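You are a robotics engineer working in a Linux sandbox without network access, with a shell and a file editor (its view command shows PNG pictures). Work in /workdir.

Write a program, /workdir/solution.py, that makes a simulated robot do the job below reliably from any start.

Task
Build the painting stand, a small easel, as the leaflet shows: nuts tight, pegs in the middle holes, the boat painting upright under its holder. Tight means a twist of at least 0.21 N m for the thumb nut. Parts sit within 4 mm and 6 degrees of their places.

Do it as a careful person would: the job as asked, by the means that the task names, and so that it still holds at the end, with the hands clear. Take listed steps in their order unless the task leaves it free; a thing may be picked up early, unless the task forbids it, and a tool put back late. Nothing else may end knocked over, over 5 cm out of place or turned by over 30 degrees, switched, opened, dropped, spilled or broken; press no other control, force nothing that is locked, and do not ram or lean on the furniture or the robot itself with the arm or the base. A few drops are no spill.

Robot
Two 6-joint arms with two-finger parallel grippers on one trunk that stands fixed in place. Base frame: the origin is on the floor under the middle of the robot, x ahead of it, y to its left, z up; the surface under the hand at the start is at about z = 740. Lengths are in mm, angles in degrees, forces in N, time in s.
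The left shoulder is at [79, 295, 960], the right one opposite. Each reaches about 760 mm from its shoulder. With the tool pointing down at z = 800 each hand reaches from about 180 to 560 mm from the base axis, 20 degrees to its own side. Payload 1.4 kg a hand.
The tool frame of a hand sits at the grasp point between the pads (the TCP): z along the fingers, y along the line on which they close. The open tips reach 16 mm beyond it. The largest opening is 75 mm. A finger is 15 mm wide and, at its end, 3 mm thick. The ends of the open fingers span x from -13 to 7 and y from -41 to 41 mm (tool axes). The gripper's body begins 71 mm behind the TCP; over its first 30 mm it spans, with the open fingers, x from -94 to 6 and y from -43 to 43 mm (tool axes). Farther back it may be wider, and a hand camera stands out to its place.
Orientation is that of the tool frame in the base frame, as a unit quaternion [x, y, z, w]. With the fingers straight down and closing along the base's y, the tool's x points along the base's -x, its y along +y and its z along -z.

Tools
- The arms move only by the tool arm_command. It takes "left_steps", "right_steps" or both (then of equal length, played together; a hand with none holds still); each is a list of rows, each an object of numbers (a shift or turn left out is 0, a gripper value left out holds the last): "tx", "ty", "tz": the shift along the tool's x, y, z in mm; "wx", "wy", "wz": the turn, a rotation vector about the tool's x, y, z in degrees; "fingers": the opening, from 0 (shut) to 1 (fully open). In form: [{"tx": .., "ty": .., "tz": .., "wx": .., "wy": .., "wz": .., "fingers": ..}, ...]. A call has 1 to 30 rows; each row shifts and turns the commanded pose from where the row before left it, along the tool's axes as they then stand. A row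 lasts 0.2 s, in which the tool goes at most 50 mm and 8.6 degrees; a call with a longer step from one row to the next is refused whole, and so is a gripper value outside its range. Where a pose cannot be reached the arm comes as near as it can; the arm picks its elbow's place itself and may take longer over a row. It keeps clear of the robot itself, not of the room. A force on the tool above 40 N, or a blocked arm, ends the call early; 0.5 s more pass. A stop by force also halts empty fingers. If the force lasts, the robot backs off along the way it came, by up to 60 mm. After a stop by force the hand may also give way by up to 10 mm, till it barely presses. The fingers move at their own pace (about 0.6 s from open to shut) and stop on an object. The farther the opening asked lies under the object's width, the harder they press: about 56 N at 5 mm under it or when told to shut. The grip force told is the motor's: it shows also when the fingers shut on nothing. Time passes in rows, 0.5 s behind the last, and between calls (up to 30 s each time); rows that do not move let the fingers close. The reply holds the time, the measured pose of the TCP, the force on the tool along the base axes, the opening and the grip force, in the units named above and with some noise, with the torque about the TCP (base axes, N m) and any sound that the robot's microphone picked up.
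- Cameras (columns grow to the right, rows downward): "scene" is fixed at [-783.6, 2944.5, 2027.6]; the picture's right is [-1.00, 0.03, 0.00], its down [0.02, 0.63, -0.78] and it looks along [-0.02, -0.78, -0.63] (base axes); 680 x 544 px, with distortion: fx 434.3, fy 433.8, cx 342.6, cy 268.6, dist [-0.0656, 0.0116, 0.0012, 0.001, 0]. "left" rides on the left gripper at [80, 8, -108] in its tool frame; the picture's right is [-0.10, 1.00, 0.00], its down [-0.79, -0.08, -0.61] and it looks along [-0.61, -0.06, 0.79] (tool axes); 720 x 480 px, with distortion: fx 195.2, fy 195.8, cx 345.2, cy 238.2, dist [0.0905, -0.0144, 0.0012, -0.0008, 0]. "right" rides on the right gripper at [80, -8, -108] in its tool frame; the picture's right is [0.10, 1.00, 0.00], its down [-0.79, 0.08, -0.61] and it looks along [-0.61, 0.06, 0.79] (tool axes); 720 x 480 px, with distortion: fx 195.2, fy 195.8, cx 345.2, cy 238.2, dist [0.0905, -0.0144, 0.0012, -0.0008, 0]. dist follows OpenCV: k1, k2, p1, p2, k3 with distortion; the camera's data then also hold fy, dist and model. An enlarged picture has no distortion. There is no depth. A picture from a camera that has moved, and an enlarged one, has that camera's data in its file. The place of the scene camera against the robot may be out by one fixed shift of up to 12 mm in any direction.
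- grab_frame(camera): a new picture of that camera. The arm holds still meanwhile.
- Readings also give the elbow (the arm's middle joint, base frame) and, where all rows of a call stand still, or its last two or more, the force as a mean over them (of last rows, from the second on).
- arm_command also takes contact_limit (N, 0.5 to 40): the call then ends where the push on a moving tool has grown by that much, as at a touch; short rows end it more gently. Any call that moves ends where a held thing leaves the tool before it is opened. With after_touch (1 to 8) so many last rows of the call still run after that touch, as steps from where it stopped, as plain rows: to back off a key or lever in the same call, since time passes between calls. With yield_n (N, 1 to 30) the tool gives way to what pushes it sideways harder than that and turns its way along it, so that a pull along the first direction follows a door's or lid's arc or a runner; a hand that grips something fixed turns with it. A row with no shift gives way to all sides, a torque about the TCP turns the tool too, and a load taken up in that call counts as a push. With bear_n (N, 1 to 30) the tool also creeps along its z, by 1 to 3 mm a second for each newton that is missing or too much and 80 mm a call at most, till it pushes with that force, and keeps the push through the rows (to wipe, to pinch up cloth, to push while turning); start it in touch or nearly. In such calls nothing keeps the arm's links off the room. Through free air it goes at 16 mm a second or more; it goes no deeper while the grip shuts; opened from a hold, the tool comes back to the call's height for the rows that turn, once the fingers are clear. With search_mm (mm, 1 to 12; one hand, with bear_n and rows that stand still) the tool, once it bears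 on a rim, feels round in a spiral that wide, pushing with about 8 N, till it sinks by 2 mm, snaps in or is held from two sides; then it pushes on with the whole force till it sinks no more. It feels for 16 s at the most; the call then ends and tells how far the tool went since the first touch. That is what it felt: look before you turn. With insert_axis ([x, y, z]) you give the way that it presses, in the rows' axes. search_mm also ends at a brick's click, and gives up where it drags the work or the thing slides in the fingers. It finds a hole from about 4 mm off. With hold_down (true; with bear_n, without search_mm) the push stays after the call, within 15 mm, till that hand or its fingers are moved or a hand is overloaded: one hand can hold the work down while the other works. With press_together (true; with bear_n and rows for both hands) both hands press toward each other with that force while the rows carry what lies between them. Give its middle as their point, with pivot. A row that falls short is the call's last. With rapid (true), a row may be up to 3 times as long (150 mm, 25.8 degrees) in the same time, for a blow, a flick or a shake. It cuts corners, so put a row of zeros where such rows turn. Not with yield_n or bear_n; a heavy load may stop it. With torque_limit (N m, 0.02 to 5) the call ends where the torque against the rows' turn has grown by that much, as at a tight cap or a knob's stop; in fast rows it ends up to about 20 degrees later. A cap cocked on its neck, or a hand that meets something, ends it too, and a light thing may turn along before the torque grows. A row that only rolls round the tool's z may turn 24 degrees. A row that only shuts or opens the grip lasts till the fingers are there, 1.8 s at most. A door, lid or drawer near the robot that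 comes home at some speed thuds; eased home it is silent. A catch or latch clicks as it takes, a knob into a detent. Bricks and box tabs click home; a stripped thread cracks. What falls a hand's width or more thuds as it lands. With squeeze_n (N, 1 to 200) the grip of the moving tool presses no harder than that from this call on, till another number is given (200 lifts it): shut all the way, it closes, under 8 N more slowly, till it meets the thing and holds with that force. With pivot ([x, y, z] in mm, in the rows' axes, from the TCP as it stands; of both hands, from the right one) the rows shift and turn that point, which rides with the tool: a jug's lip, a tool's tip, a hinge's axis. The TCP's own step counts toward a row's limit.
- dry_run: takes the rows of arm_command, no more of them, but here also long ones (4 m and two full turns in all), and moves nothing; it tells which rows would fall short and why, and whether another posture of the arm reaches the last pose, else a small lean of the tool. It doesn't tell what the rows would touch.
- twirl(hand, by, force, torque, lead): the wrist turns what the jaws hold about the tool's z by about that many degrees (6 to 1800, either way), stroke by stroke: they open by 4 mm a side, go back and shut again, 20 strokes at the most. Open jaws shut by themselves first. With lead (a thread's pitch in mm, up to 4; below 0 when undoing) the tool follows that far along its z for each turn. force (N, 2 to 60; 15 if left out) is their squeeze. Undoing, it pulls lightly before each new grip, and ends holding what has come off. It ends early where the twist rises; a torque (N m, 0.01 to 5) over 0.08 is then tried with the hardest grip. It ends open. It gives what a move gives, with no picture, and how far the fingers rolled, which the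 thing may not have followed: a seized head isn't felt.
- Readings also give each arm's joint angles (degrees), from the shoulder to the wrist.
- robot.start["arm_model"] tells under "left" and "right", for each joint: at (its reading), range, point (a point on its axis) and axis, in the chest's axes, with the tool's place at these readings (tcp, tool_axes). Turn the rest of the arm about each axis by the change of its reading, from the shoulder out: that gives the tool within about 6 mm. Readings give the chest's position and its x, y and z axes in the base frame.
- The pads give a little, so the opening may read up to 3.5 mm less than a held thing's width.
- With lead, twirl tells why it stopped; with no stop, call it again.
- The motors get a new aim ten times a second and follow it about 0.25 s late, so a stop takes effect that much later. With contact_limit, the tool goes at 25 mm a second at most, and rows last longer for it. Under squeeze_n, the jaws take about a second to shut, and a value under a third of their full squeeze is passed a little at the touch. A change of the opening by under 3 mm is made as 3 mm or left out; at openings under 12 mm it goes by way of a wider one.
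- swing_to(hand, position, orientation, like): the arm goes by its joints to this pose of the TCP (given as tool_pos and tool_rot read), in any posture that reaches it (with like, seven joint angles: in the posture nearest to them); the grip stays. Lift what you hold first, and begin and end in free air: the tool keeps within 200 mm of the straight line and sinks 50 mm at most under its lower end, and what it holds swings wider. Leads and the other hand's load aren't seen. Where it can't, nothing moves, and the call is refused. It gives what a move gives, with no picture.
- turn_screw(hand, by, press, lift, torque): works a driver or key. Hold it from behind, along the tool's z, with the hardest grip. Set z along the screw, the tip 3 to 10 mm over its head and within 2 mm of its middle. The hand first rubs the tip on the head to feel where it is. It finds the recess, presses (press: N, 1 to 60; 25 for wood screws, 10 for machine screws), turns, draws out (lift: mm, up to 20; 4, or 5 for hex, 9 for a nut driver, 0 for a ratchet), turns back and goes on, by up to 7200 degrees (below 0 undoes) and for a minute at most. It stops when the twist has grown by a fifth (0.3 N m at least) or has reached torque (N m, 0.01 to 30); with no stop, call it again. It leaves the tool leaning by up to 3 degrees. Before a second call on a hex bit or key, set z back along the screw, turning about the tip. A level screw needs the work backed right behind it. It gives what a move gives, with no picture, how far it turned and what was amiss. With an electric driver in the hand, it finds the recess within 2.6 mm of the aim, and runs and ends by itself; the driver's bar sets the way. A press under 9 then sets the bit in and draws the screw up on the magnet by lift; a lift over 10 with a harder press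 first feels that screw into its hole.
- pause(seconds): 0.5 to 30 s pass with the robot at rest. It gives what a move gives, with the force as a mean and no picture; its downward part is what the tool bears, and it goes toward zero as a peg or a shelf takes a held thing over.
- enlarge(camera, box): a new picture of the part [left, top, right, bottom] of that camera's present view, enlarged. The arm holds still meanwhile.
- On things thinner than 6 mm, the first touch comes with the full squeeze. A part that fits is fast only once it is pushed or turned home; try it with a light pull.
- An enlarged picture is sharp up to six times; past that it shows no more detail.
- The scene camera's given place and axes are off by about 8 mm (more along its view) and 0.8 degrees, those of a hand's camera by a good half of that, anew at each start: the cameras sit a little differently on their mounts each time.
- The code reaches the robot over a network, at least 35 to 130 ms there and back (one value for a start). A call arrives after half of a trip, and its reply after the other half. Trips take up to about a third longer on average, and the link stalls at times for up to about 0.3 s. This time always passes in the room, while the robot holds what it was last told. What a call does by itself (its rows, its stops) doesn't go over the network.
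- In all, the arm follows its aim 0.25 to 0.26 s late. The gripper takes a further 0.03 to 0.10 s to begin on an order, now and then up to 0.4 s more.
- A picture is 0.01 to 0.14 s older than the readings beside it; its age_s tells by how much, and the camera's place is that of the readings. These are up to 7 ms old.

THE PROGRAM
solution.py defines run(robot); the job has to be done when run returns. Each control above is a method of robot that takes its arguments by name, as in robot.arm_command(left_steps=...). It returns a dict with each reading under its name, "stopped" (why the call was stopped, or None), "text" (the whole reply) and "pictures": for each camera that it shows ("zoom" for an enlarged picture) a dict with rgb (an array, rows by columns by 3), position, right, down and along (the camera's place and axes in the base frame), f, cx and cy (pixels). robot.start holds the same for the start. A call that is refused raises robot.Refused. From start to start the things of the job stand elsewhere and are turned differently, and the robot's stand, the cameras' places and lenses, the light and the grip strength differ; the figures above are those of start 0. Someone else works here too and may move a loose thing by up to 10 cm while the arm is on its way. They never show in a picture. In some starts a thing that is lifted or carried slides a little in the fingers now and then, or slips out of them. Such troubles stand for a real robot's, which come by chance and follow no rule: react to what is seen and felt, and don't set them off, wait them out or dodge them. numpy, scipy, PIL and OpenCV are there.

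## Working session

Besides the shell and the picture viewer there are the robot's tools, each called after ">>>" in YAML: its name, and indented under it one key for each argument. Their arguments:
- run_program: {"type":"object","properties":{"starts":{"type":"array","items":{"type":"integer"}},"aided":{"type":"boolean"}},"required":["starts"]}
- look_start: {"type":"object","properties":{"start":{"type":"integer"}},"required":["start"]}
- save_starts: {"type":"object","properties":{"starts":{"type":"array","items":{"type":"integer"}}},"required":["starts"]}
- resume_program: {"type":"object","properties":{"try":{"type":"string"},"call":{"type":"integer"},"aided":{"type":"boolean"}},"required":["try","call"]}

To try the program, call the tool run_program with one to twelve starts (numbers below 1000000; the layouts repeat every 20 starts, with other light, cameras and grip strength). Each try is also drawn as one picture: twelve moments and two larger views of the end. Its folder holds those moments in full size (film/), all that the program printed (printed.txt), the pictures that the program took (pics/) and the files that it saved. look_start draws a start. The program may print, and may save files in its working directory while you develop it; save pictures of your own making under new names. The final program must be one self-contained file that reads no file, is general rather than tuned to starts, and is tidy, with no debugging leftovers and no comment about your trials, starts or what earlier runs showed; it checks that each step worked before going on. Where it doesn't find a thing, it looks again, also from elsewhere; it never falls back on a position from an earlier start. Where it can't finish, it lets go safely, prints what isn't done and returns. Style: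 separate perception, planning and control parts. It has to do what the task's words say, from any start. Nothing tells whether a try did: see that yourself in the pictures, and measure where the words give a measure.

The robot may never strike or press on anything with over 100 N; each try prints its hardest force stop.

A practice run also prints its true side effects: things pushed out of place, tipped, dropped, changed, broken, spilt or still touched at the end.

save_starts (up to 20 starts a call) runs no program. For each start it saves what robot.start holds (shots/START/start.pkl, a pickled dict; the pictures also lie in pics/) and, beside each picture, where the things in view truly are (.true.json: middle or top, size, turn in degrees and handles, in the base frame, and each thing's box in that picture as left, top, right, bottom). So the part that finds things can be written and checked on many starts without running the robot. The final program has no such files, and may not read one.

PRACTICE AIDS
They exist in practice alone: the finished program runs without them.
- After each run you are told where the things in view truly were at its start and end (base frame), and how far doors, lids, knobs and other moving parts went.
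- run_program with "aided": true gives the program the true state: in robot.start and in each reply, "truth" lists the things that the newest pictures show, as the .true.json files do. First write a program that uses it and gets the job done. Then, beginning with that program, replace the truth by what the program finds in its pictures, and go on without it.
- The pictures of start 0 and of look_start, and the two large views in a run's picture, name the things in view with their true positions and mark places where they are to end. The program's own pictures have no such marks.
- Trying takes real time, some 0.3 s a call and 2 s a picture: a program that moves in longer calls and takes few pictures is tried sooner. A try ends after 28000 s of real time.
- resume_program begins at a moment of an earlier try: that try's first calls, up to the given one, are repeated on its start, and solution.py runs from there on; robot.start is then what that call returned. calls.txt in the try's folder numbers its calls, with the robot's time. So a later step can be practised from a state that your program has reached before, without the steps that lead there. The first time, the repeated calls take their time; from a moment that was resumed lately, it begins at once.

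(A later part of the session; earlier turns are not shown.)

View /workdir/v/a.png

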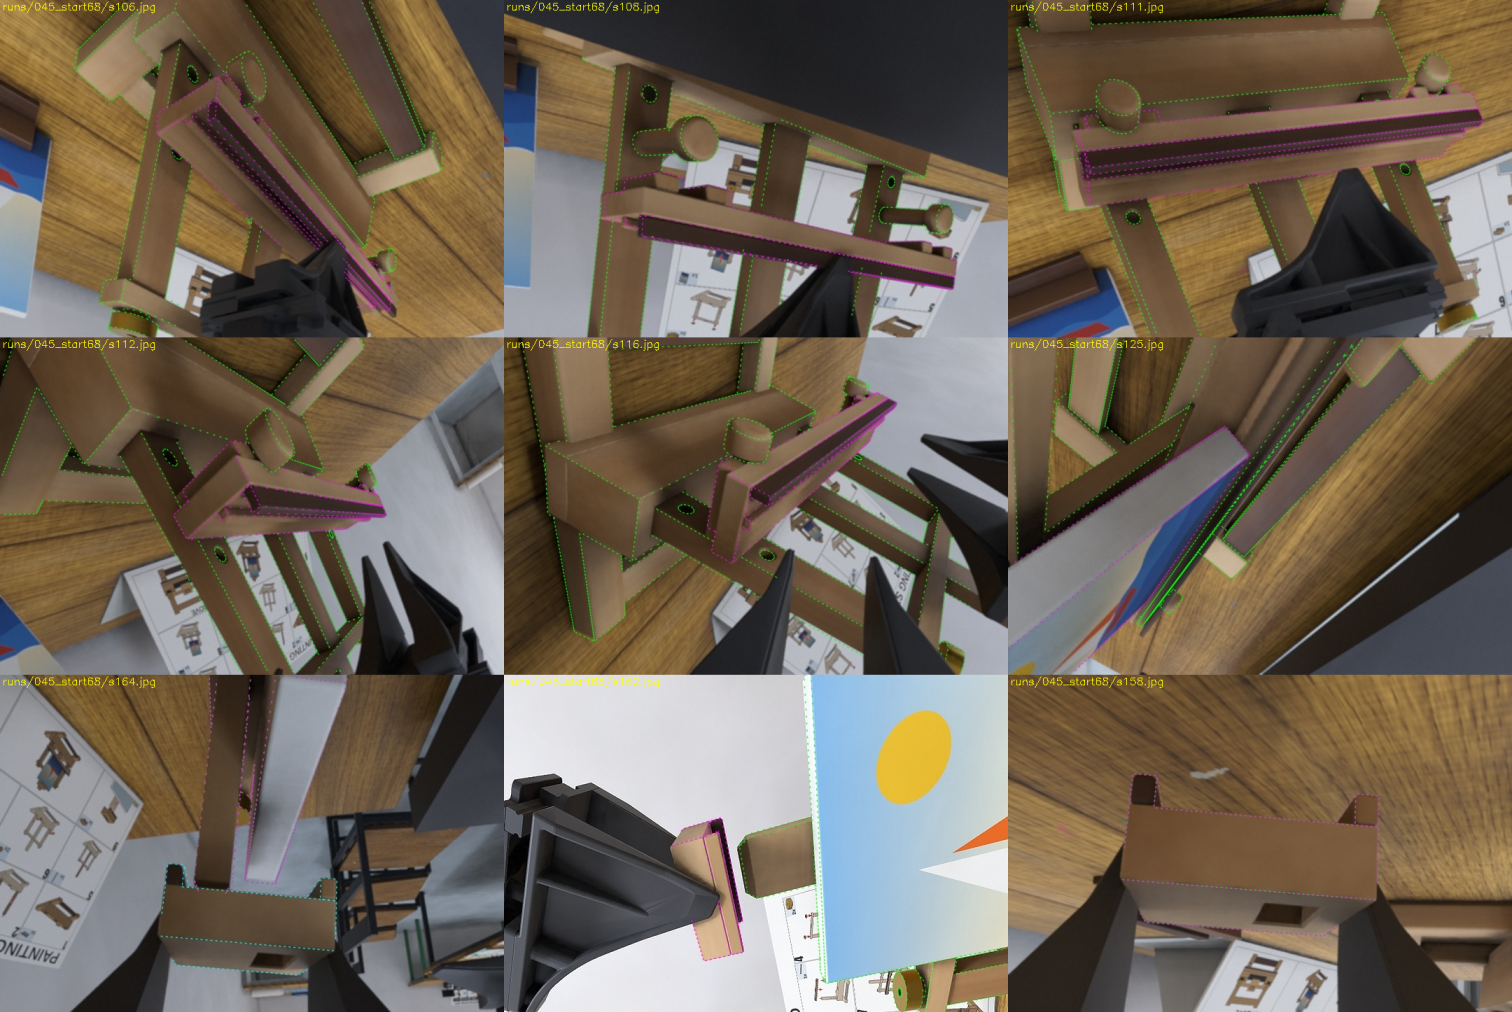

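```bash
cd /workdir/runs/045_start68 && grep -n -B8 -A3 'row 1' log.txt | cut -c1-170 | tail -30; grep -n 'Trouble' log.txt; grep -h 'farther' ../0*/log.txt ../0*/printed.txt | sort | uniq -c
```

```text
124-   gap 0.45 5.6 5.5 -1
125-   gap 0.42 7.5 12.1 -2
126-    [ 0.1 -0.  10.5] 0 [0.8 0.9 0.5]
127-    [ 0.3 -0.   6.8] 0 [-0.2  2.6 -0.4]
128-    [ 0.2 -0.6  6.3] 0 [-0.1  2.7  1. ]
129-    [ 0.4 -1.   6.1] 2 [0.5 1.6 3.3]
130-    [ 0.1 -1.3  5.5] 4 [ 0.3 -0.1  2. ]
131-  s49 l base 0.46/711 [-0.  -0.7  0.5  0.1  0.1 -0.1] nut 0.81/103 [ 0.8 -0.5 -0.2 -0.4  0.1  0.5] x0 
132:  [379] stopped: stopped in row 16 (left hand): the torque grew by the amount asked; the commanded pose is now the measured one
133-   twists 0.1 [0.0, 0.0, 0.15, 0.17, 0.15, 0.17, 0.16, 0.16, 0.12, 0.1, 0.18, 0.23, 0.26, 0.28, 0.32, 0.36]
134-  s50 l base 0.54/295 [-0.3  1.4 -1.4 -0.4 -0.1  0.1] nut 0.82/97 [ 0.4 -1.3 -0.8 -0.4  0.1  0.3] x3 
135-result nut [ 0.1 -1.   0.6] [-0.7  0.   0. ]
--
152-  s58 r base 0.46/774 [ 1.5  0.9  1.2 -0.2 -0.1 -0. ] nut* 0.84/74 [ 0.  -0.3  0.2  0.4 -0.2 -0.1] x2 
153-   gap 0.46 5.0 4.8 4
154-   gap 0.42 5.0 8.5 -7
155-    [0.1 1.3 5.7] 0 [-1.6  2.4  0.7]
156-    [0.1 0.6 5.5] 0 [-3.1  2.   3.6]
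157-    [-0.2 -0.5  5.1] 2 [0.  0.1 1.8]
158-    [-0.1 -0.4  4.9] 4 [ 0.  -0.2  3.5]
159-  s59 r base 0.48/757 [ 0.8  0.1 -0.1 -0.1 -0.1 -0. ] nut 0.83/104 [ 0.4  0.1  0.1  0.8 -0.5 -0.4] x0 
160:Trouble: row 1 steps farther than a row can; nothing moved
161-  s60 r base 0.56/836 [-1.1 -0.8  1.  -0.1  0.4 -0.2] x2 
162-  s61 r base 0.51/658 [-0.6  0.7 -1.3  0.3  0.1  0. ] nut 0.76/108 [-0.4  0.6  5.2  2.4 -0.1  0.3] x6 
163-result nut [-0.3 -1.2  6.3] [2.3 0.1 0.1]
160:Trouble: row 1 steps farther than a row can; nothing moved
302:Trouble: the ledge does not sit in its place
370:Trouble: the holder is not where it was
462:Trouble: the holder will not go in
467:Trouble: the holder is not where it was
483:Trouble: the holder is not where it was
      1 Refused: row 1 steps farther than a row can; nothing moved
      2 Trouble: row 1 steps farther than a row can; nothing moved
```

```bash
cd /workdir && cat src/62_grasp.py src/60_plan.py
```

```text
# =============================================================================
# Planning: grasps, and the way of a part to its place
# =============================================================================

def pinches(axis, width, points, merit=0.0, depths=(3, 7, 10, 12.5), at=np.eye(4), step=10):
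    """Rows (tool pose in the part's frame, width, merit): the jaws close along the axis and
    have one of the points this far beyond the TCP; the fingers may come from any side."""
    square = frame(np.roll(axis, 1), axis) @ turn(X, 90)
    return [(at @ shift(*point) @ square @ turn(Y, angle) @ flip @ shift(-PAD[0], 0, -depth), width,
             merit - 0.35 * abs(depth - 5) - 0.03 * k)
            for k, point in enumerate(points) for angle in np.arange(0, 360, step) for flip in ROUND[::6] for depth in depths]


def along(axis, places, through=(0, 0, 0)):
    return [np.add(through, place * axis) for place in places]


@functools.lru_cache(maxsize=None)
def grasps(kind):
    """All ways to hold a part: (tool poses in its frame, widths, merits)."""
    rows = {
        "base": lambda: pinches(Y, 40.4, along(X, (0, -25, 25), -16 * Z), depths=(4,), at=BEAM),
        "upright": lambda: [row for z in (110, 90, 130, 150, 172) for axis, width, merit in ((X, 24, 0), (Y, 18, -4))
                            for row in pinches(axis, width, [z * Z], merit - abs(z - 105) / 25)],
        "mast": lambda: pinches(X, 30, along(Z, (235, 260, 285, 200, 155))) + pinches(Y, 12, along(Z, (260, 155)), -4),
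        "rail": lambda: pinches(Y, 24, along(X, (0, 45), 9.5 * Z), depths=(7, 10, 11.5, 13)) + pinches(Z, 14, along(X, (0, 45), 7 * Z), -4),
        "ledge": lambda: (pinches(Y, 5, along(X, (0, -45, 45, -80, 80), (0, -19.5, 26)), depths=(11, 12.5))
                          + pinches(Y, 44, along(X, (0, -45, 45), 14 * Z), 3)),
        "painting": lambda: pinches(Y, 16, [(x, 0, z) for z in (166, 145, 120, 90) for x in (-50, 50)] + [(0, 0, 166)], depths=(5,)),
        "holder": lambda: pinches(X, 56, along(Y, (-8, -17, 2), 15 * Z), step=5) + pinches(Y, 52, [15 * Z], step=5),
        "peg": lambda: [row for row in pinches(X, 20, along(Z, (2, 4)), depths=(7, 10, 12))     # short of the ribs of its rest
                        if apply(row[0], FINGER_ENDS)[:, 2].max() < 10.5] + pinches(X, 12.2, [22 * Z], -2),
        "nut": lambda: [row for yaw in (0, 10, 20) for z, merit, depths in ((9.5, 0, (10, 12.5)), (11.3, -2.5, (12.5,)))
                        for row in pinches(X, 28, [z * Z], merit, depths, turn(Z, yaw), step=47 / 6)],
    }[kind.name]()
    rows = [(same @ tool, width, merit) for same in kind.alike[:6] for tool, width, merit in rows]
    return tuple(np.array(column, float) for column in zip(*rows))


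def spread(width):
    """How far the jaws open to pass round a thing of this width."""
    return np.minimum(width + 15, WIDEST)


def comfort(tools, hand):
    """A merit for how far the joints stay from their limits."""
    return 1.5 * np.log(np.clip(leeway(hand.solve(tools)), 1, 22) / 5)


class Goal:
    """Poses at which a part may be let go, the shift from there to where its way in begins,
    and by how much it is turned on its way in."""

    def __init__(self, poses, entry=40 * Z, merits=0.0, twist=0):
        self.poses, self.entry, self.twist = np.reshape(poses, (-1, 4, 4)), np.asarray(entry, float), twist
        self.merits = np.broadcast_to(merits, len(self.poses))

    def merit(self, space, tools, widths):
        """For each grasp: how well it suits the best of the poses, and which that is."""
        ends = (self.poses[:, None] @ tools).reshape(-1, 4, 4)
        shares = np.linspace(0, 1, int(np.linalg.norm(self.entry) / 45) + 2)
        widths = np.tile(widths, len(self.poses))
        room = space.allows(np.array([ends, backed(ends, 20), backed(ends, 45)]), np.minimum(widths + 9, WIDEST))
        turned = [(self.poses[:, None] @ turn(Z, angle) @ tools).reshape(-1, 4, 4) for angle in range(0, self.twist + 1, 30)]
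        way = np.array(turned[1:] + [shift(*self.entry * share) @ turned[-1] for share in shares[1:]])
        alive = room > 0
        room[alive] = np.minimum(room[alive], space.allows(way[:, alive], widths[alive]))
        merit = np.where(room > 1, np.minimum(room, 8) * 0.5 + comfort(ends, space.hand), -np.inf)
        merit = merit.reshape(len(self.poses), -1) + self.merits[:, None]
        return merit.max(0), merit.argmax(0)


class Move:
    """One hand takes a thing and brings it to a pose, its goal or a stop on the way. In the thing's
    frame, pick is the tool as it comes to it, opened this far, and tool as it holds it."""

    def __init__(self, merit=-np.inf, thing=None, hand=None, pick=None, tool=None, width=0, opening=0, pose=None, last=False):
        self.merit, self.thing, self.hand, self.pose, self.last = merit, thing, hand, pose, last
        self.pick, self.tool, self.width, self.opening = pick, tool, width, opening


def best_of(moves):
    return max(moves, key=lambda move: move.merit, default=Move())


class Router:
    """Plans how a thing that lies on the table gets to a goal. Given a cost for that, it may be taken
    askew; so may the painting in its slot, which the closing jaws then turn, rest and all."""

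    def __init__(self, scene, hands, thing, more=(), skew_cost=0):
        self.thing, self.hands = thing, hands
        self.others = [*scene.bodies(but=(thing,)), *more]
        self.spaces = {hand: Space(hand, self.others, other=False) for hand in hands}
        self.tools, self.widths, self.merits = grasps(thing.kind)
        self.every = np.ones(len(self.tools), bool)
        self.first = {}
        skew_cost = 1 / 40 if thing.height and thing.raised else skew_cost
        skews = np.array([0, -8, 8, -15, 15, -21, 21, -25, 25, -28, 28] if skew_cost else [0])
        for hand in hands:
            merit = np.array([self.takes(hand, thing.pose, self.every, skew) - skew_cost * skew ** 2 for skew in skews])
            self.first[hand] = merit.max(0) + self.merits, skews[merit.argmax(0)]

    def askew(self, among, skew):
        """These grasps turned about the upright through their pads, and how far the jaws must open."""
        tools = self.tools[among]
        return about(shift(*apply(tools, PAD).T), turn(Z, skew)) @ tools, spread(self.widths[among] + 2 * abs(skew))

    def takes(self, hand, pose, among, skew=0):
        """How well each grasp among some takes the thing from this pose, or sets it down there."""
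        merit = np.full(len(self.tools), -np.inf)
        among = among & ((pose @ self.tools)[:, 2, 2] < 0.2)
        if among.any():
            tools, openings = self.askew(among, skew)
            tools = pose @ tools
            space = Space(hand, self.others + [(self.thing.shape, pose)], other=False)
            room = space.allows(np.array([tools, backed(tools, 20), backed(tools, 45), raised(tools, 45)]), openings)
            alive = room > 1
            room[alive] = np.minimum(room[alive], self.spaces[hand].allows(tools[None, alive], self.widths[among][alive] - 3) - 1)
            merit[among] = np.where(room > 1, np.minimum(room, 5) - 2 + comfort(tools, hand) - tools[:, 2, 2] * 2, -np.inf)
        return merit

    def ends(self, hand, goal, among):
        merit, which = np.full(len(self.tools), -np.inf), np.zeros(len(self.tools), int)
        if among.any():
            merit[among], which[among] = goal.merit(self.spaces[hand], self.tools[among], self.widths[among])
        return merit, which

    def ease(self):
        """The merit of the best way to take the thing at all."""
        return max(merit.max() for merit, _ in self.first.values())

    def usable(self, hand):
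        return np.isfinite(self.first[hand][0])

    def move(self, hand, merit, poses, last):
        """The best move, given each grasp's merit and pose at the far end."""
        first, skews = self.first[hand]
        k = (merit + first).argmax()
        (pick,), (opening,) = self.askew([k], skews[k])
        return Move(merit[k] + first[k], self.thing, hand, pick, self.tools[k], self.widths[k], opening,
                    np.broadcast_to(poses, self.tools.shape)[k], last)

    def direct(self, goal):
        ends = {hand: self.ends(hand, goal, self.usable(hand)) for hand in self.hands}
        return best_of(self.move(hand, merit, goal.poses[which], True) for hand, (merit, which) in ends.items())

    def stop(self, pose):
        return best_of(self.move(hand, self.takes(hand, pose, self.usable(hand)), pose, False) for hand in self.hands)

    def by_way_of(self, goal, stops):
        """The best move to one of the (pose, merit) stops from which the goal can be reached."""
        best = Move()
        if np.isfinite(self.ease()):
            last = {hand: self.ends(hand, goal, self.every)[0] + self.merits for hand in self.hands}
            for pose, worth in stops:
                onward = max((self.takes(hand, pose, np.isfinite(last[hand])) + last[hand]).max() for hand in self.hands)
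                if onward + worth > best.merit:
                    move = self.stop(pose)
                    move.merit = min(move.merit, onward) + worth + 0.1 * min(max(move.merit, onward), 20) - 2
                    best = best_of((best, move))
        return best


def next_move(scene, hands, things, goal):
    """The best move toward a goal with any of these things; its merit is -inf if there is none."""
    routers = [Router(scene, hands, thing) for thing in things]
    move = best_of(router.direct(goal) for router in routers)
    if move.merit > 0:
        return move
    hop = best_of(router.by_way_of(goal, stops_for(scene, router.thing)) for router in routers)
    return hop if hop.merit > move.merit + 5 else move


def move_aside(scene, hands, thing, site):
    """The best move that takes a thing off a building site, turning it as little as can be."""
    router = Router(scene, hands, thing)
    stops = [(pose, worth - np.dot(gap(thing.pose, pose), (0.005, 0.02 * (thing.kind.name != "nut"))))
             for pose, worth in stops_for(scene, thing, taken=[(BASE, site)])]
    moves = ((router.stop(pose), worth) for pose, worth in sorted(stops, key=lambda stop: -stop[1]))
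    moves = itertools.islice(((move, worth) for move, worth in moves if np.isfinite(move.merit)), 8)
    return max(moves, key=lambda each: each[0].merit + 2 * each[1], default=(Move(), 0))[0]


def rake(router, hand, way):
    """The best move that sets the shut fingers down close behind a flat thing, to push it this way."""
    thing = router.thing
    pitch, roll, far = (a.ravel() for a in np.meshgrid(np.arange(0, 56, 5), (-90, 0, 90), np.arange(20, 38, 2)))
    tips = np.r_[thing.middle[:2], TABLE + 5.5] - np.outer(far, unit(way))
    tools = shift(*tips.T) @ tool_pose((0, 0, 0), heading(-way), pitch, roll) @ shift(z=-16)
    space = Space(hand, router.others + [(thing.shape, thing.pose)], other=False)
    room = space.allows(np.array([tools, backed(tools, 20), backed(tools, 45)]), 0)
    merit = np.where((room > 1) & (np.ptp(thing.corners[:, 2]) < 20), np.minimum(room, 5) - pitch / 10 - far / 10, -np.inf)
    tool = inv(thing.pose) @ tools[merit.argmax()]
    return Move(merit.max(), thing, hand, tool, tool)


def drags(scene, hands, thing):
    """The best way to move a thing along the table toward where it is easier to take: (move, shift), or None.
    It is pinched askew, which may turn it or not; where not even that can be done, it is raked."""
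    router, best, most = Router(scene, hands, thing, skew_cost=1 / 150), None, -np.inf
    for hand, way in itertools.product(hands, 60 * turn(Z, np.arange(0, 360, 15))[:, :3, 0]):
        move = router.move(hand, np.zeros(len(router.tools)), thing.pose, False) if np.isfinite(router.ease()) else rake(router, hand, way)
        tools = shift(*np.outer(way, (0.5, 1))) @ thing.pose @ move.pick
        clear = np.minimum(*(elbow_room(scene, thing, tools @ inv(grasp)) for grasp in (move.pick, move.tool)))
        merit = 3 * move.merit + min(clear[-1], 60) / 2 - np.linalg.norm(np.abs((thing.middle + way)[:2]) - (390, 270))
        if merit > most and clear.min() > 3:
            if router.spaces[hand].allows(np.array([*tools, backed(tools[-1], 45)])[:, None], move.opening)[0] > 1:
                best, most = (move, way), merit
    return best


def strokes(space, nut):
    """Tool poses that turn a nut at this pose as far clockwise as the arm allows in one grip."""
    angles, best = np.arange(360, -361, -7.5), []
    for tilt in (10, 16, 22, 28, 34):
        tools = nut @ turn(Z, angles) @ shift(z=6.5) @ turn(Y, -tilt) @ DOWN @ shift(-1, 0, -15)
        fine = (space.allows(tools[None], 40) > 1.5) & (leeway(space.hand.solve(tools)) > 5)
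        runs = [list(run) for good, run in itertools.groupby(range(len(angles)), fine.__getitem__) if good]
        longest = max(runs, key=len, default=[])
        spare = max(len(longest) - 21, 0)
        longest = longest[spare // 2:][:21]
        if len(longest) > len(best) + 1:
            best = tools[longest]
    return best


# =============================================================================
# Planning: free postures, paths and viewpoints
# =============================================================================

NO_LOAD = np.zeros((0, 3))
MARGIN = 20.0


def load_points(hand):
    return apply(hand.load.place.pose, hand.load.shape.points) if hand.load else NO_LOAD


def raised(tool, mm):
    return shift(z=mm) @ tool


def backed(tool, mm):
    """The tool drawn back, half along itself and half upward."""
    way = Z - tool[..., :3, 2]
    return shift(*np.moveaxis(way * mm / np.linalg.norm(way, axis=-1, keepdims=True), -1, 0)) @ tool


class Space:
    """The room that one hand has among some (shape, pose) bodies; the other arm counts if told,
    both where it is and where it is bound for."""

    def __init__(self, hand, bodies, load=NO_LOAD, other=True):
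        self.hand, self.load = hand, load
        self.bodies = [(shape, inv(pose)) for shape, pose in bodies]
        centres, radii = balls(hand.other.frames(np.array([hand.other.q, *hand.other.bound])), hand.other.width)
        self.other = (np.vstack(centres), np.tile(radii, len(centres))) if other else None

    def room(self, q, opening):
        """The clearance in mm of each posture; the trunk and the joints' limits count as obstacles."""
        q = np.reshape(q, (-1, 6))
        room = 5 * (leeway(q) - 1)
        for part in np.array_split(np.flatnonzero(room > -30), len(q) // 300 + 1):
            if len(part):
                room[part] = np.minimum(room[part], self.gaps(q[part], np.broadcast_to(opening, len(q))[part]))
        return room

    def gaps(self, q, opening):
        centres, radii = balls(self.hand.frames(q), opening, self.load)
        wide = radii + np.where(radii > 20, 3, 0)
        gaps = centres[..., 2] - TABLE
        for shape, back in self.bodies:
            gaps = np.minimum(gaps, shape.distance(apply(back, centres), wide + MARGIN + 15))
        gaps = [gaps - wide]
        read = balls(links(self.hand.side, q), opening, self.load)[0][:, ARM_BALLS:]
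        gaps.append(4 * (TRUNK.distance(read, radii[ARM_BALLS:] + 10) - radii[ARM_BALLS:]))
        if len(self.load):
            gaps.append(apart(centres[:, -len(self.load):], 0, centres[:, :ARM_BALLS], radii[:ARM_BALLS]))
        if self.other:
            gaps.append(apart(centres, np.where(radii > 0, radii + 20, 0), *self.other))
        return np.hstack(gaps).min(1)

    def allows(self, tools, opening):
        """The least clearance along each list of true tool poses."""
        q = self.hand.solve(tools)
        room = (5 * (leeway(q) - 1)).min(0)
        for postures in q:
            alive = room > 0
            room[alive] = np.minimum(room[alive], self.room(postures[alive], np.broadcast_to(opening, len(room))[alive]))
        return room

    def path(self, start, goal, opening, rng):
        """Postures to go by, or None. The margin tapers off toward ends that have less."""
        ends = self.hand.tool(np.array([start, goal]))
        least = self.room([start, goal], opening) - 1.5

        def free(q, margin):
            away = np.linalg.norm(self.hand.tool(q)[:, None, :3] - ends[:, :3], axis=2) @ (50, 0, 50, 1)
            return self.room(q, opening) >= np.minimum(margin, (least + 0.006 * margin * away).min(1))

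        for margin in (MARGIN, MARGIN / 2):
            route = connect(start, goal, functools.partial(free, margin=margin), rng)
            if route is not None:
                return route
        return None

    def viewpoints(self, points, toward=Z, distance=230.0, blinds=(), unlike=()):
        """Postures from which the hand's camera sees these points past the (shape, pose) blinds,
        best first: from about this way and distance, and from other ways than those in unlike."""
        hand, middle = self.hand, points.mean(0)
        yaw, pitch, roll, far, dip = (a.ravel() for a in np.meshgrid(
            np.arange(-90, 91, 12), np.arange(-12, 85, 12), (-80, -40, 0, 40, 80), distance * np.array([0.85, 1.1, 1.45, 1.9]), (8, 20)))
        turned = tool_pose((0, 0, 0), yaw, pitch, roll)
        rays = (turned @ turn(Y, -dip))[:, :3, 2]
        eyes = middle - rays * far[:, None]
        q = hand.solve(shift(*(eyes - apply(turned, hand.mount()[:3, 3])).T) @ turned)
        merit = -rays @ unit(toward) - np.abs(np.log(far / distance)) - np.abs(q - hand.q) @ REACHES / 6000 - np.abs(roll) / 800
        for way in unlike:
            merit -= 5 * np.clip(-rays @ way - 0.72, 0, 1)
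        order = np.flatnonzero(leeway(q) > 5)
        order = order[np.argsort(-merit[order])]
        clear = (k for part in np.array_split(order, len(order) // 400 + 1) for k in part[self.room(q[part], hand.width) > MARGIN])
        order = np.array(list(itertools.islice(clear, 100)), int)
        for k in order:
            sights = points - eyes[k]
            free = (1 - trace(blinds, eyes[k], sights)[0]) * np.linalg.norm(sights, axis=1) < 4
            if self.other:
                lines = eyes[k] + sights[:, None] * np.linspace(0.2, 0.9, 8)[:, None]
                free &= apart(lines, 0, self.other[0][:BODY_BALLS], self.other[1][:BODY_BALLS]).min(1) > -5
            merit[k] += 2.5 * free.mean()
        return q[order[np.argsort(-merit[order])]]


def passable(a, b, free):
    count = int(np.abs(b - a) @ REACHES / 12) + 3
    way = np.linspace(a, b, count)[1:-1]
    return free(way[count // 16::count // 8 + 1]).all() and free(way).all()


def connect(start, goal, free, rng, rounds=120):
    """Grow branches of free postures from both ends till two of them meet; then cut the corners."""
    trees, fresh = ([[start]], [[goal]]), [[start]]
    for k in range(rounds):
        here, there = trees[k % 2], trees[1 - k % 2]
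        tips = np.array([branch[-1] for branch in there])
        lengths = np.abs(np.array([branch[-1] for branch in fresh or here])[:, None] - tips) @ REACHES
        for i in np.argsort(lengths.min(1))[:3]:
            route = (fresh or here)[i] + there[lengths[i].argmin()][::-1]
            if passable((fresh or here)[i][-1], tips[lengths[i].argmin()], free):
                return shortened(route[::-1] if k % 2 else route, free)
        aims = start + rng.uniform(-0.1, 1.1, (24, 1)) * (goal - start)
        aims += (rng.normal(size=(24, 6)) * (22, 22, 22, 25, 20, 25) - (0, 14, 0, 0, 0, 0)) * rng.uniform(0.3, 2, (24, 1))
        stems = np.linalg.norm((aims[:, None] - tips) * REACHES, axis=2).argmin(1)
        ways = aims - tips[stems]
        ways *= 12 / (np.abs(ways) @ REACHES)[:, None]
        shoots = tips[stems, None] + ways[:, None] * np.arange(1, 17)[:, None]
        grown = np.cumprod(free(shoots.reshape(-1, 6)).reshape(len(aims), -1), axis=1).sum(1)
        fresh = [there[stem] + [shoot[n * 3 // 4]] for stem, shoot, n in zip(stems, shoots, grown) if n > 1]
        there.extend(fresh)
    return None


def shortened(route, free):
    """The postures of a route after its first, without those that can be left out."""
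    if len(route) == 1:
        return []
    k = next((k for k in range(len(route) - 1, 1, -1) if passable(route[0], route[k], free)), 1)
    return [route[k], *shortened(route[k:], free)]


def apart(centres, radii, others, their_radii):
    """How far each ball stays from the nearest of the others."""
    squares = ((centres ** 2).sum(-1)[..., None] + (others ** 2).sum(-1)[..., None, :]
               - 2 * centres @ np.swapaxes(others, -1, -2))
    return (np.sqrt(np.maximum(squares, 0)) - their_radii).min(-1) - radii
```

```bash
cd /workdir && ls runs/045_start62 | grep -v '^s[0-9]' | head -20; tail -5 runs/045_start62/printed.txt | cut -c1-300; cat src/30_arm.py | sed -n 1,92p
```

```text
calls.txt
cp_1016.8_270.2.pkl
cp_104.1_270.7.pkl
cp_1173.1_317.7.pkl
cp_1259.2_286.2.pkl
cp_1327.5_264.2.pkl
cp_1426.3_283.4.pkl
cp_1515.0_248.9.pkl
cp_1576.5_320.5.pkl
cp_183.1_314.4.pkl
cp_288.4_295.8.pkl
cp_347.8_347.8.pkl
cp_46.8_270.7.pkl
cp_686.2_348.1.pkl
cp_77.8_270.7.pkl
film
film.png
lead.txt
log.txt
pics
result painting [-0.9  4.1 -0.1] [0.9 0.1 0.3]
result holder [0.3 1.9 0.2] [-4.1 -0.1 -0.6]
BUILT

[('upright', 8), ('peg', 86), ('upright', 8), ('peg', 86), ('mast', 172), ('rail', 8), ('ledge', 4), ('holder', 11), ('painting', 7), ('nut', 8), ('nut', 8)]


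# =============================================================================
# The robot's build
# =============================================================================

SIDE = {"left": 1, "right": -1}
LIMITS = np.array([[-148, -88, 26, -88, 2, -118], [173, 118, 175, 88, 178, 118]], float)
UPPER_ARM, FOREARM, WRIST, HAND = 264.0, (245.0, 60.0), 74.0, (44.0, 166.3)
REACHES = np.array([8.0, 8, 7, 4.5, 4, 3])        # mm that the hand moves for a degree of each joint
WIDEST = 75.0
PAD = np.array([-1.0, 0.0, 8.0])                 # the middle of the pads, in the tool frame
FINGER_ENDS = np.array([(7.0, 0, 16), (-5, 0, 16)])
TRUNK = Shape([box((-300, 162), (-440, 440), (790, 859), "robot"), box((-80, 60), (-60, 60), (859, 1800), "robot"),
               *(box((15, 108), (y - 45, y + 45), (859, 1000), "robot") for y in (-300, 300))])

# Balls (x, y, z, radius) that cover the upper arm, forearm, wrist, palm, gripper and one finger.
LINK_BALLS = [np.array(balls, float) for balls in (
    [(0, 0, 150, 48), (0, 0, 210, 48), (0, 0, 264, 54)],
    [(x, 0, 60, 44) for x in (35, 90, 140, 190)] + [(245, 0, 60, 50)],
    [(0, 0, -35, 40), (50, 0, -25, 40), (62, 0, -74, 42)],
    [(0, 0, 0, 40)],
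    [(x, y, -82, 22) for x in (-78, -55, -33, -10) for y in (-27, 0, 27)]
    + [(-44, 0, -110, 35), (-44, 0, -138, 35), (10, 0, -124, 22), (45, 0, -124, 24), (86, 0, -121, 30)])]
ARM_BALLS, BODY_BALLS = 8, sum(map(len, LINK_BALLS))
FINGER_BALLS = np.array([
    (5.5, 1.2, 14.5, 1.5), (1, 1.2, 14.5, 1.5), (-4, 1.2, 14.5, 1.5), (5, 2, 7, 2), (-3, 2, 7, 2), (-10, 2, 7, 2),
    (4, 2.5, -2, 3), (-7, 2.5, -2, 3), (-17, 2.5, -2, 3), (3, 4, -12, 4), (-11, 4, -12, 4), (-25, 4, -13, 4),
    (0, 7, -25, 7), (-20, 7, -25, 7), (-40, 7, -27, 7), (-4, 11, -41, 11), (-30, 11, -41, 11), (-57, 11, -43, 11),
    (-7, 15, -57, 15), (-32, 15, -57, 15), (-57, 15, -57, 15), (-83, 15, -58, 14)])


def tool_pose(position, yaw=0.0, pitch=0.0, roll=0.0):
    """A hand that points down, raised by pitch toward the heading yaw, and rolled."""
    return shift(*position) @ turn(Z, yaw) @ turn(Y, -np.asarray(pitch)) @ DOWN @ turn(Z, roll)


def links(side, q):
    """The frames of shoulder, elbow, wrist, palm and TCP at these six joint angles."""
    q = np.moveaxis(q, -1, 0)
    shoulder = shift(60, 300 * side, 960) @ turn(Z, -side * q[0]) @ shift(20) @ turn(Y, q[1])
    elbow = shoulder @ shift(z=UPPER_ARM) @ turn(Y, q[2] - 90)
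    wrist = elbow @ shift(FOREARM[0], 0, FOREARM[1]) @ turn(Y, q[3] - 90)
    palm = wrist @ shift(z=-WRIST) @ turn(X, side * (q[4] - 90))
    return shoulder, elbow, wrist, palm, palm @ turn(Z, side * q[5]) @ (shift(-HAND[0], 0, -HAND[1]) @ DOWN)


def joints(side, tool):
    """The joint angles, elbow up, that give this pose of the TCP; beyond reach the elbow is straight."""
    palm = apply(tool, (-HAND[0], 0, -HAND[1])) - (60, 300 * side, 960)
    yaw = np.arctan2(palm[..., 1], palm[..., 0])
    turned = turn(Z, -np.degrees(yaw)) @ tool
    pitch = np.arctan2(turned[..., 0, 2], -turned[..., 2, 2])
    sway = np.arcsin(np.clip(turned[..., 1, 2], -1, 1))
    far = np.hypot(palm[..., 0], palm[..., 1]) - 20 - WRIST * np.sin(pitch)
    high = palm[..., 2] + WRIST * np.cos(pitch)
    a, b = UPPER_ARM, math.hypot(*FOREARM)
    c = np.clip(np.hypot(far, high), 30, a + b - 1e-6)
    lift = np.arctan2(far, high) - np.arccos((a * a + c * c - b * b) / (2 * a * c))
    bend = np.pi - np.arccos((a * a + b * b - c * c) / (2 * a * b)) + math.atan2(FOREARM[1], FOREARM[0])
    roll = np.arctan2(turned[..., 1, 0], turned[..., 1, 1])
    return np.degrees(np.stack([-side * yaw, lift, bend, np.pi - pitch - lift - bend,
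                                np.pi / 2 + side * sway, -side * roll], -1))


def leeway(q):
    """Degrees between a posture and the nearest joint limit or the stretched elbow."""
    return np.minimum(q - LIMITS[0], LIMITS[1] - q).min(-1)


def reachable(q):
    """The nearest posture that keeps within the joints' limits."""
    return np.clip(q, LIMITS[0] + 1, LIMITS[1] - 1)


def balls(frames, opening, load=np.zeros((0, 3))):
    """Centres and radii of balls that cover an arm and the points of its load (tool frame)."""
    tool, sets = frames[-1], list(zip(frames, LINK_BALLS))
    sets += [(tool @ shift(y=s * np.asarray(opening) / 2), FINGER_BALLS * (1, s, 1, 1)) for s in (-1, 1)]
    sets.append((tool, np.c_[load, np.zeros(len(load))]))
    return np.concatenate([apply(T, own[:, :3]) for T, own in sets], -2), np.concatenate([own[:, 3] for _, own in sets])


@functools.lru_cache(maxsize=None)
def gripper(opening):
    """The shapes of the two fingers and of the gripper's body, in the tool frame."""
    sections = [(16, -5, 0, 2.1), (-9.5, -24.5, 0, 6), (-48, -75, 2.6, 21.2)]
    rims = [[(x, opening / 2 + y, z) for x in (back, 7) for y in (inner, outer)] for z, back, inner, outer in sections]
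    fingers = [Solid(np.array(a + b) * (1, s, 1), "robot") for a, b in zip(rims, rims[1:]) for s in (-1, 1)]
    slides = [box((-95, 9), (s * opening / 2, s * (opening / 2 + 29)), (-66, -45), "robot") for s in (-1, 1)]
    return Shape(fingers), Shape([*slides, box((-94, 9), (-45, 45), (-88, -66), "robot"),
                                  box((-74, -14), (-30, 30), (-200, -88), "robot")])
```

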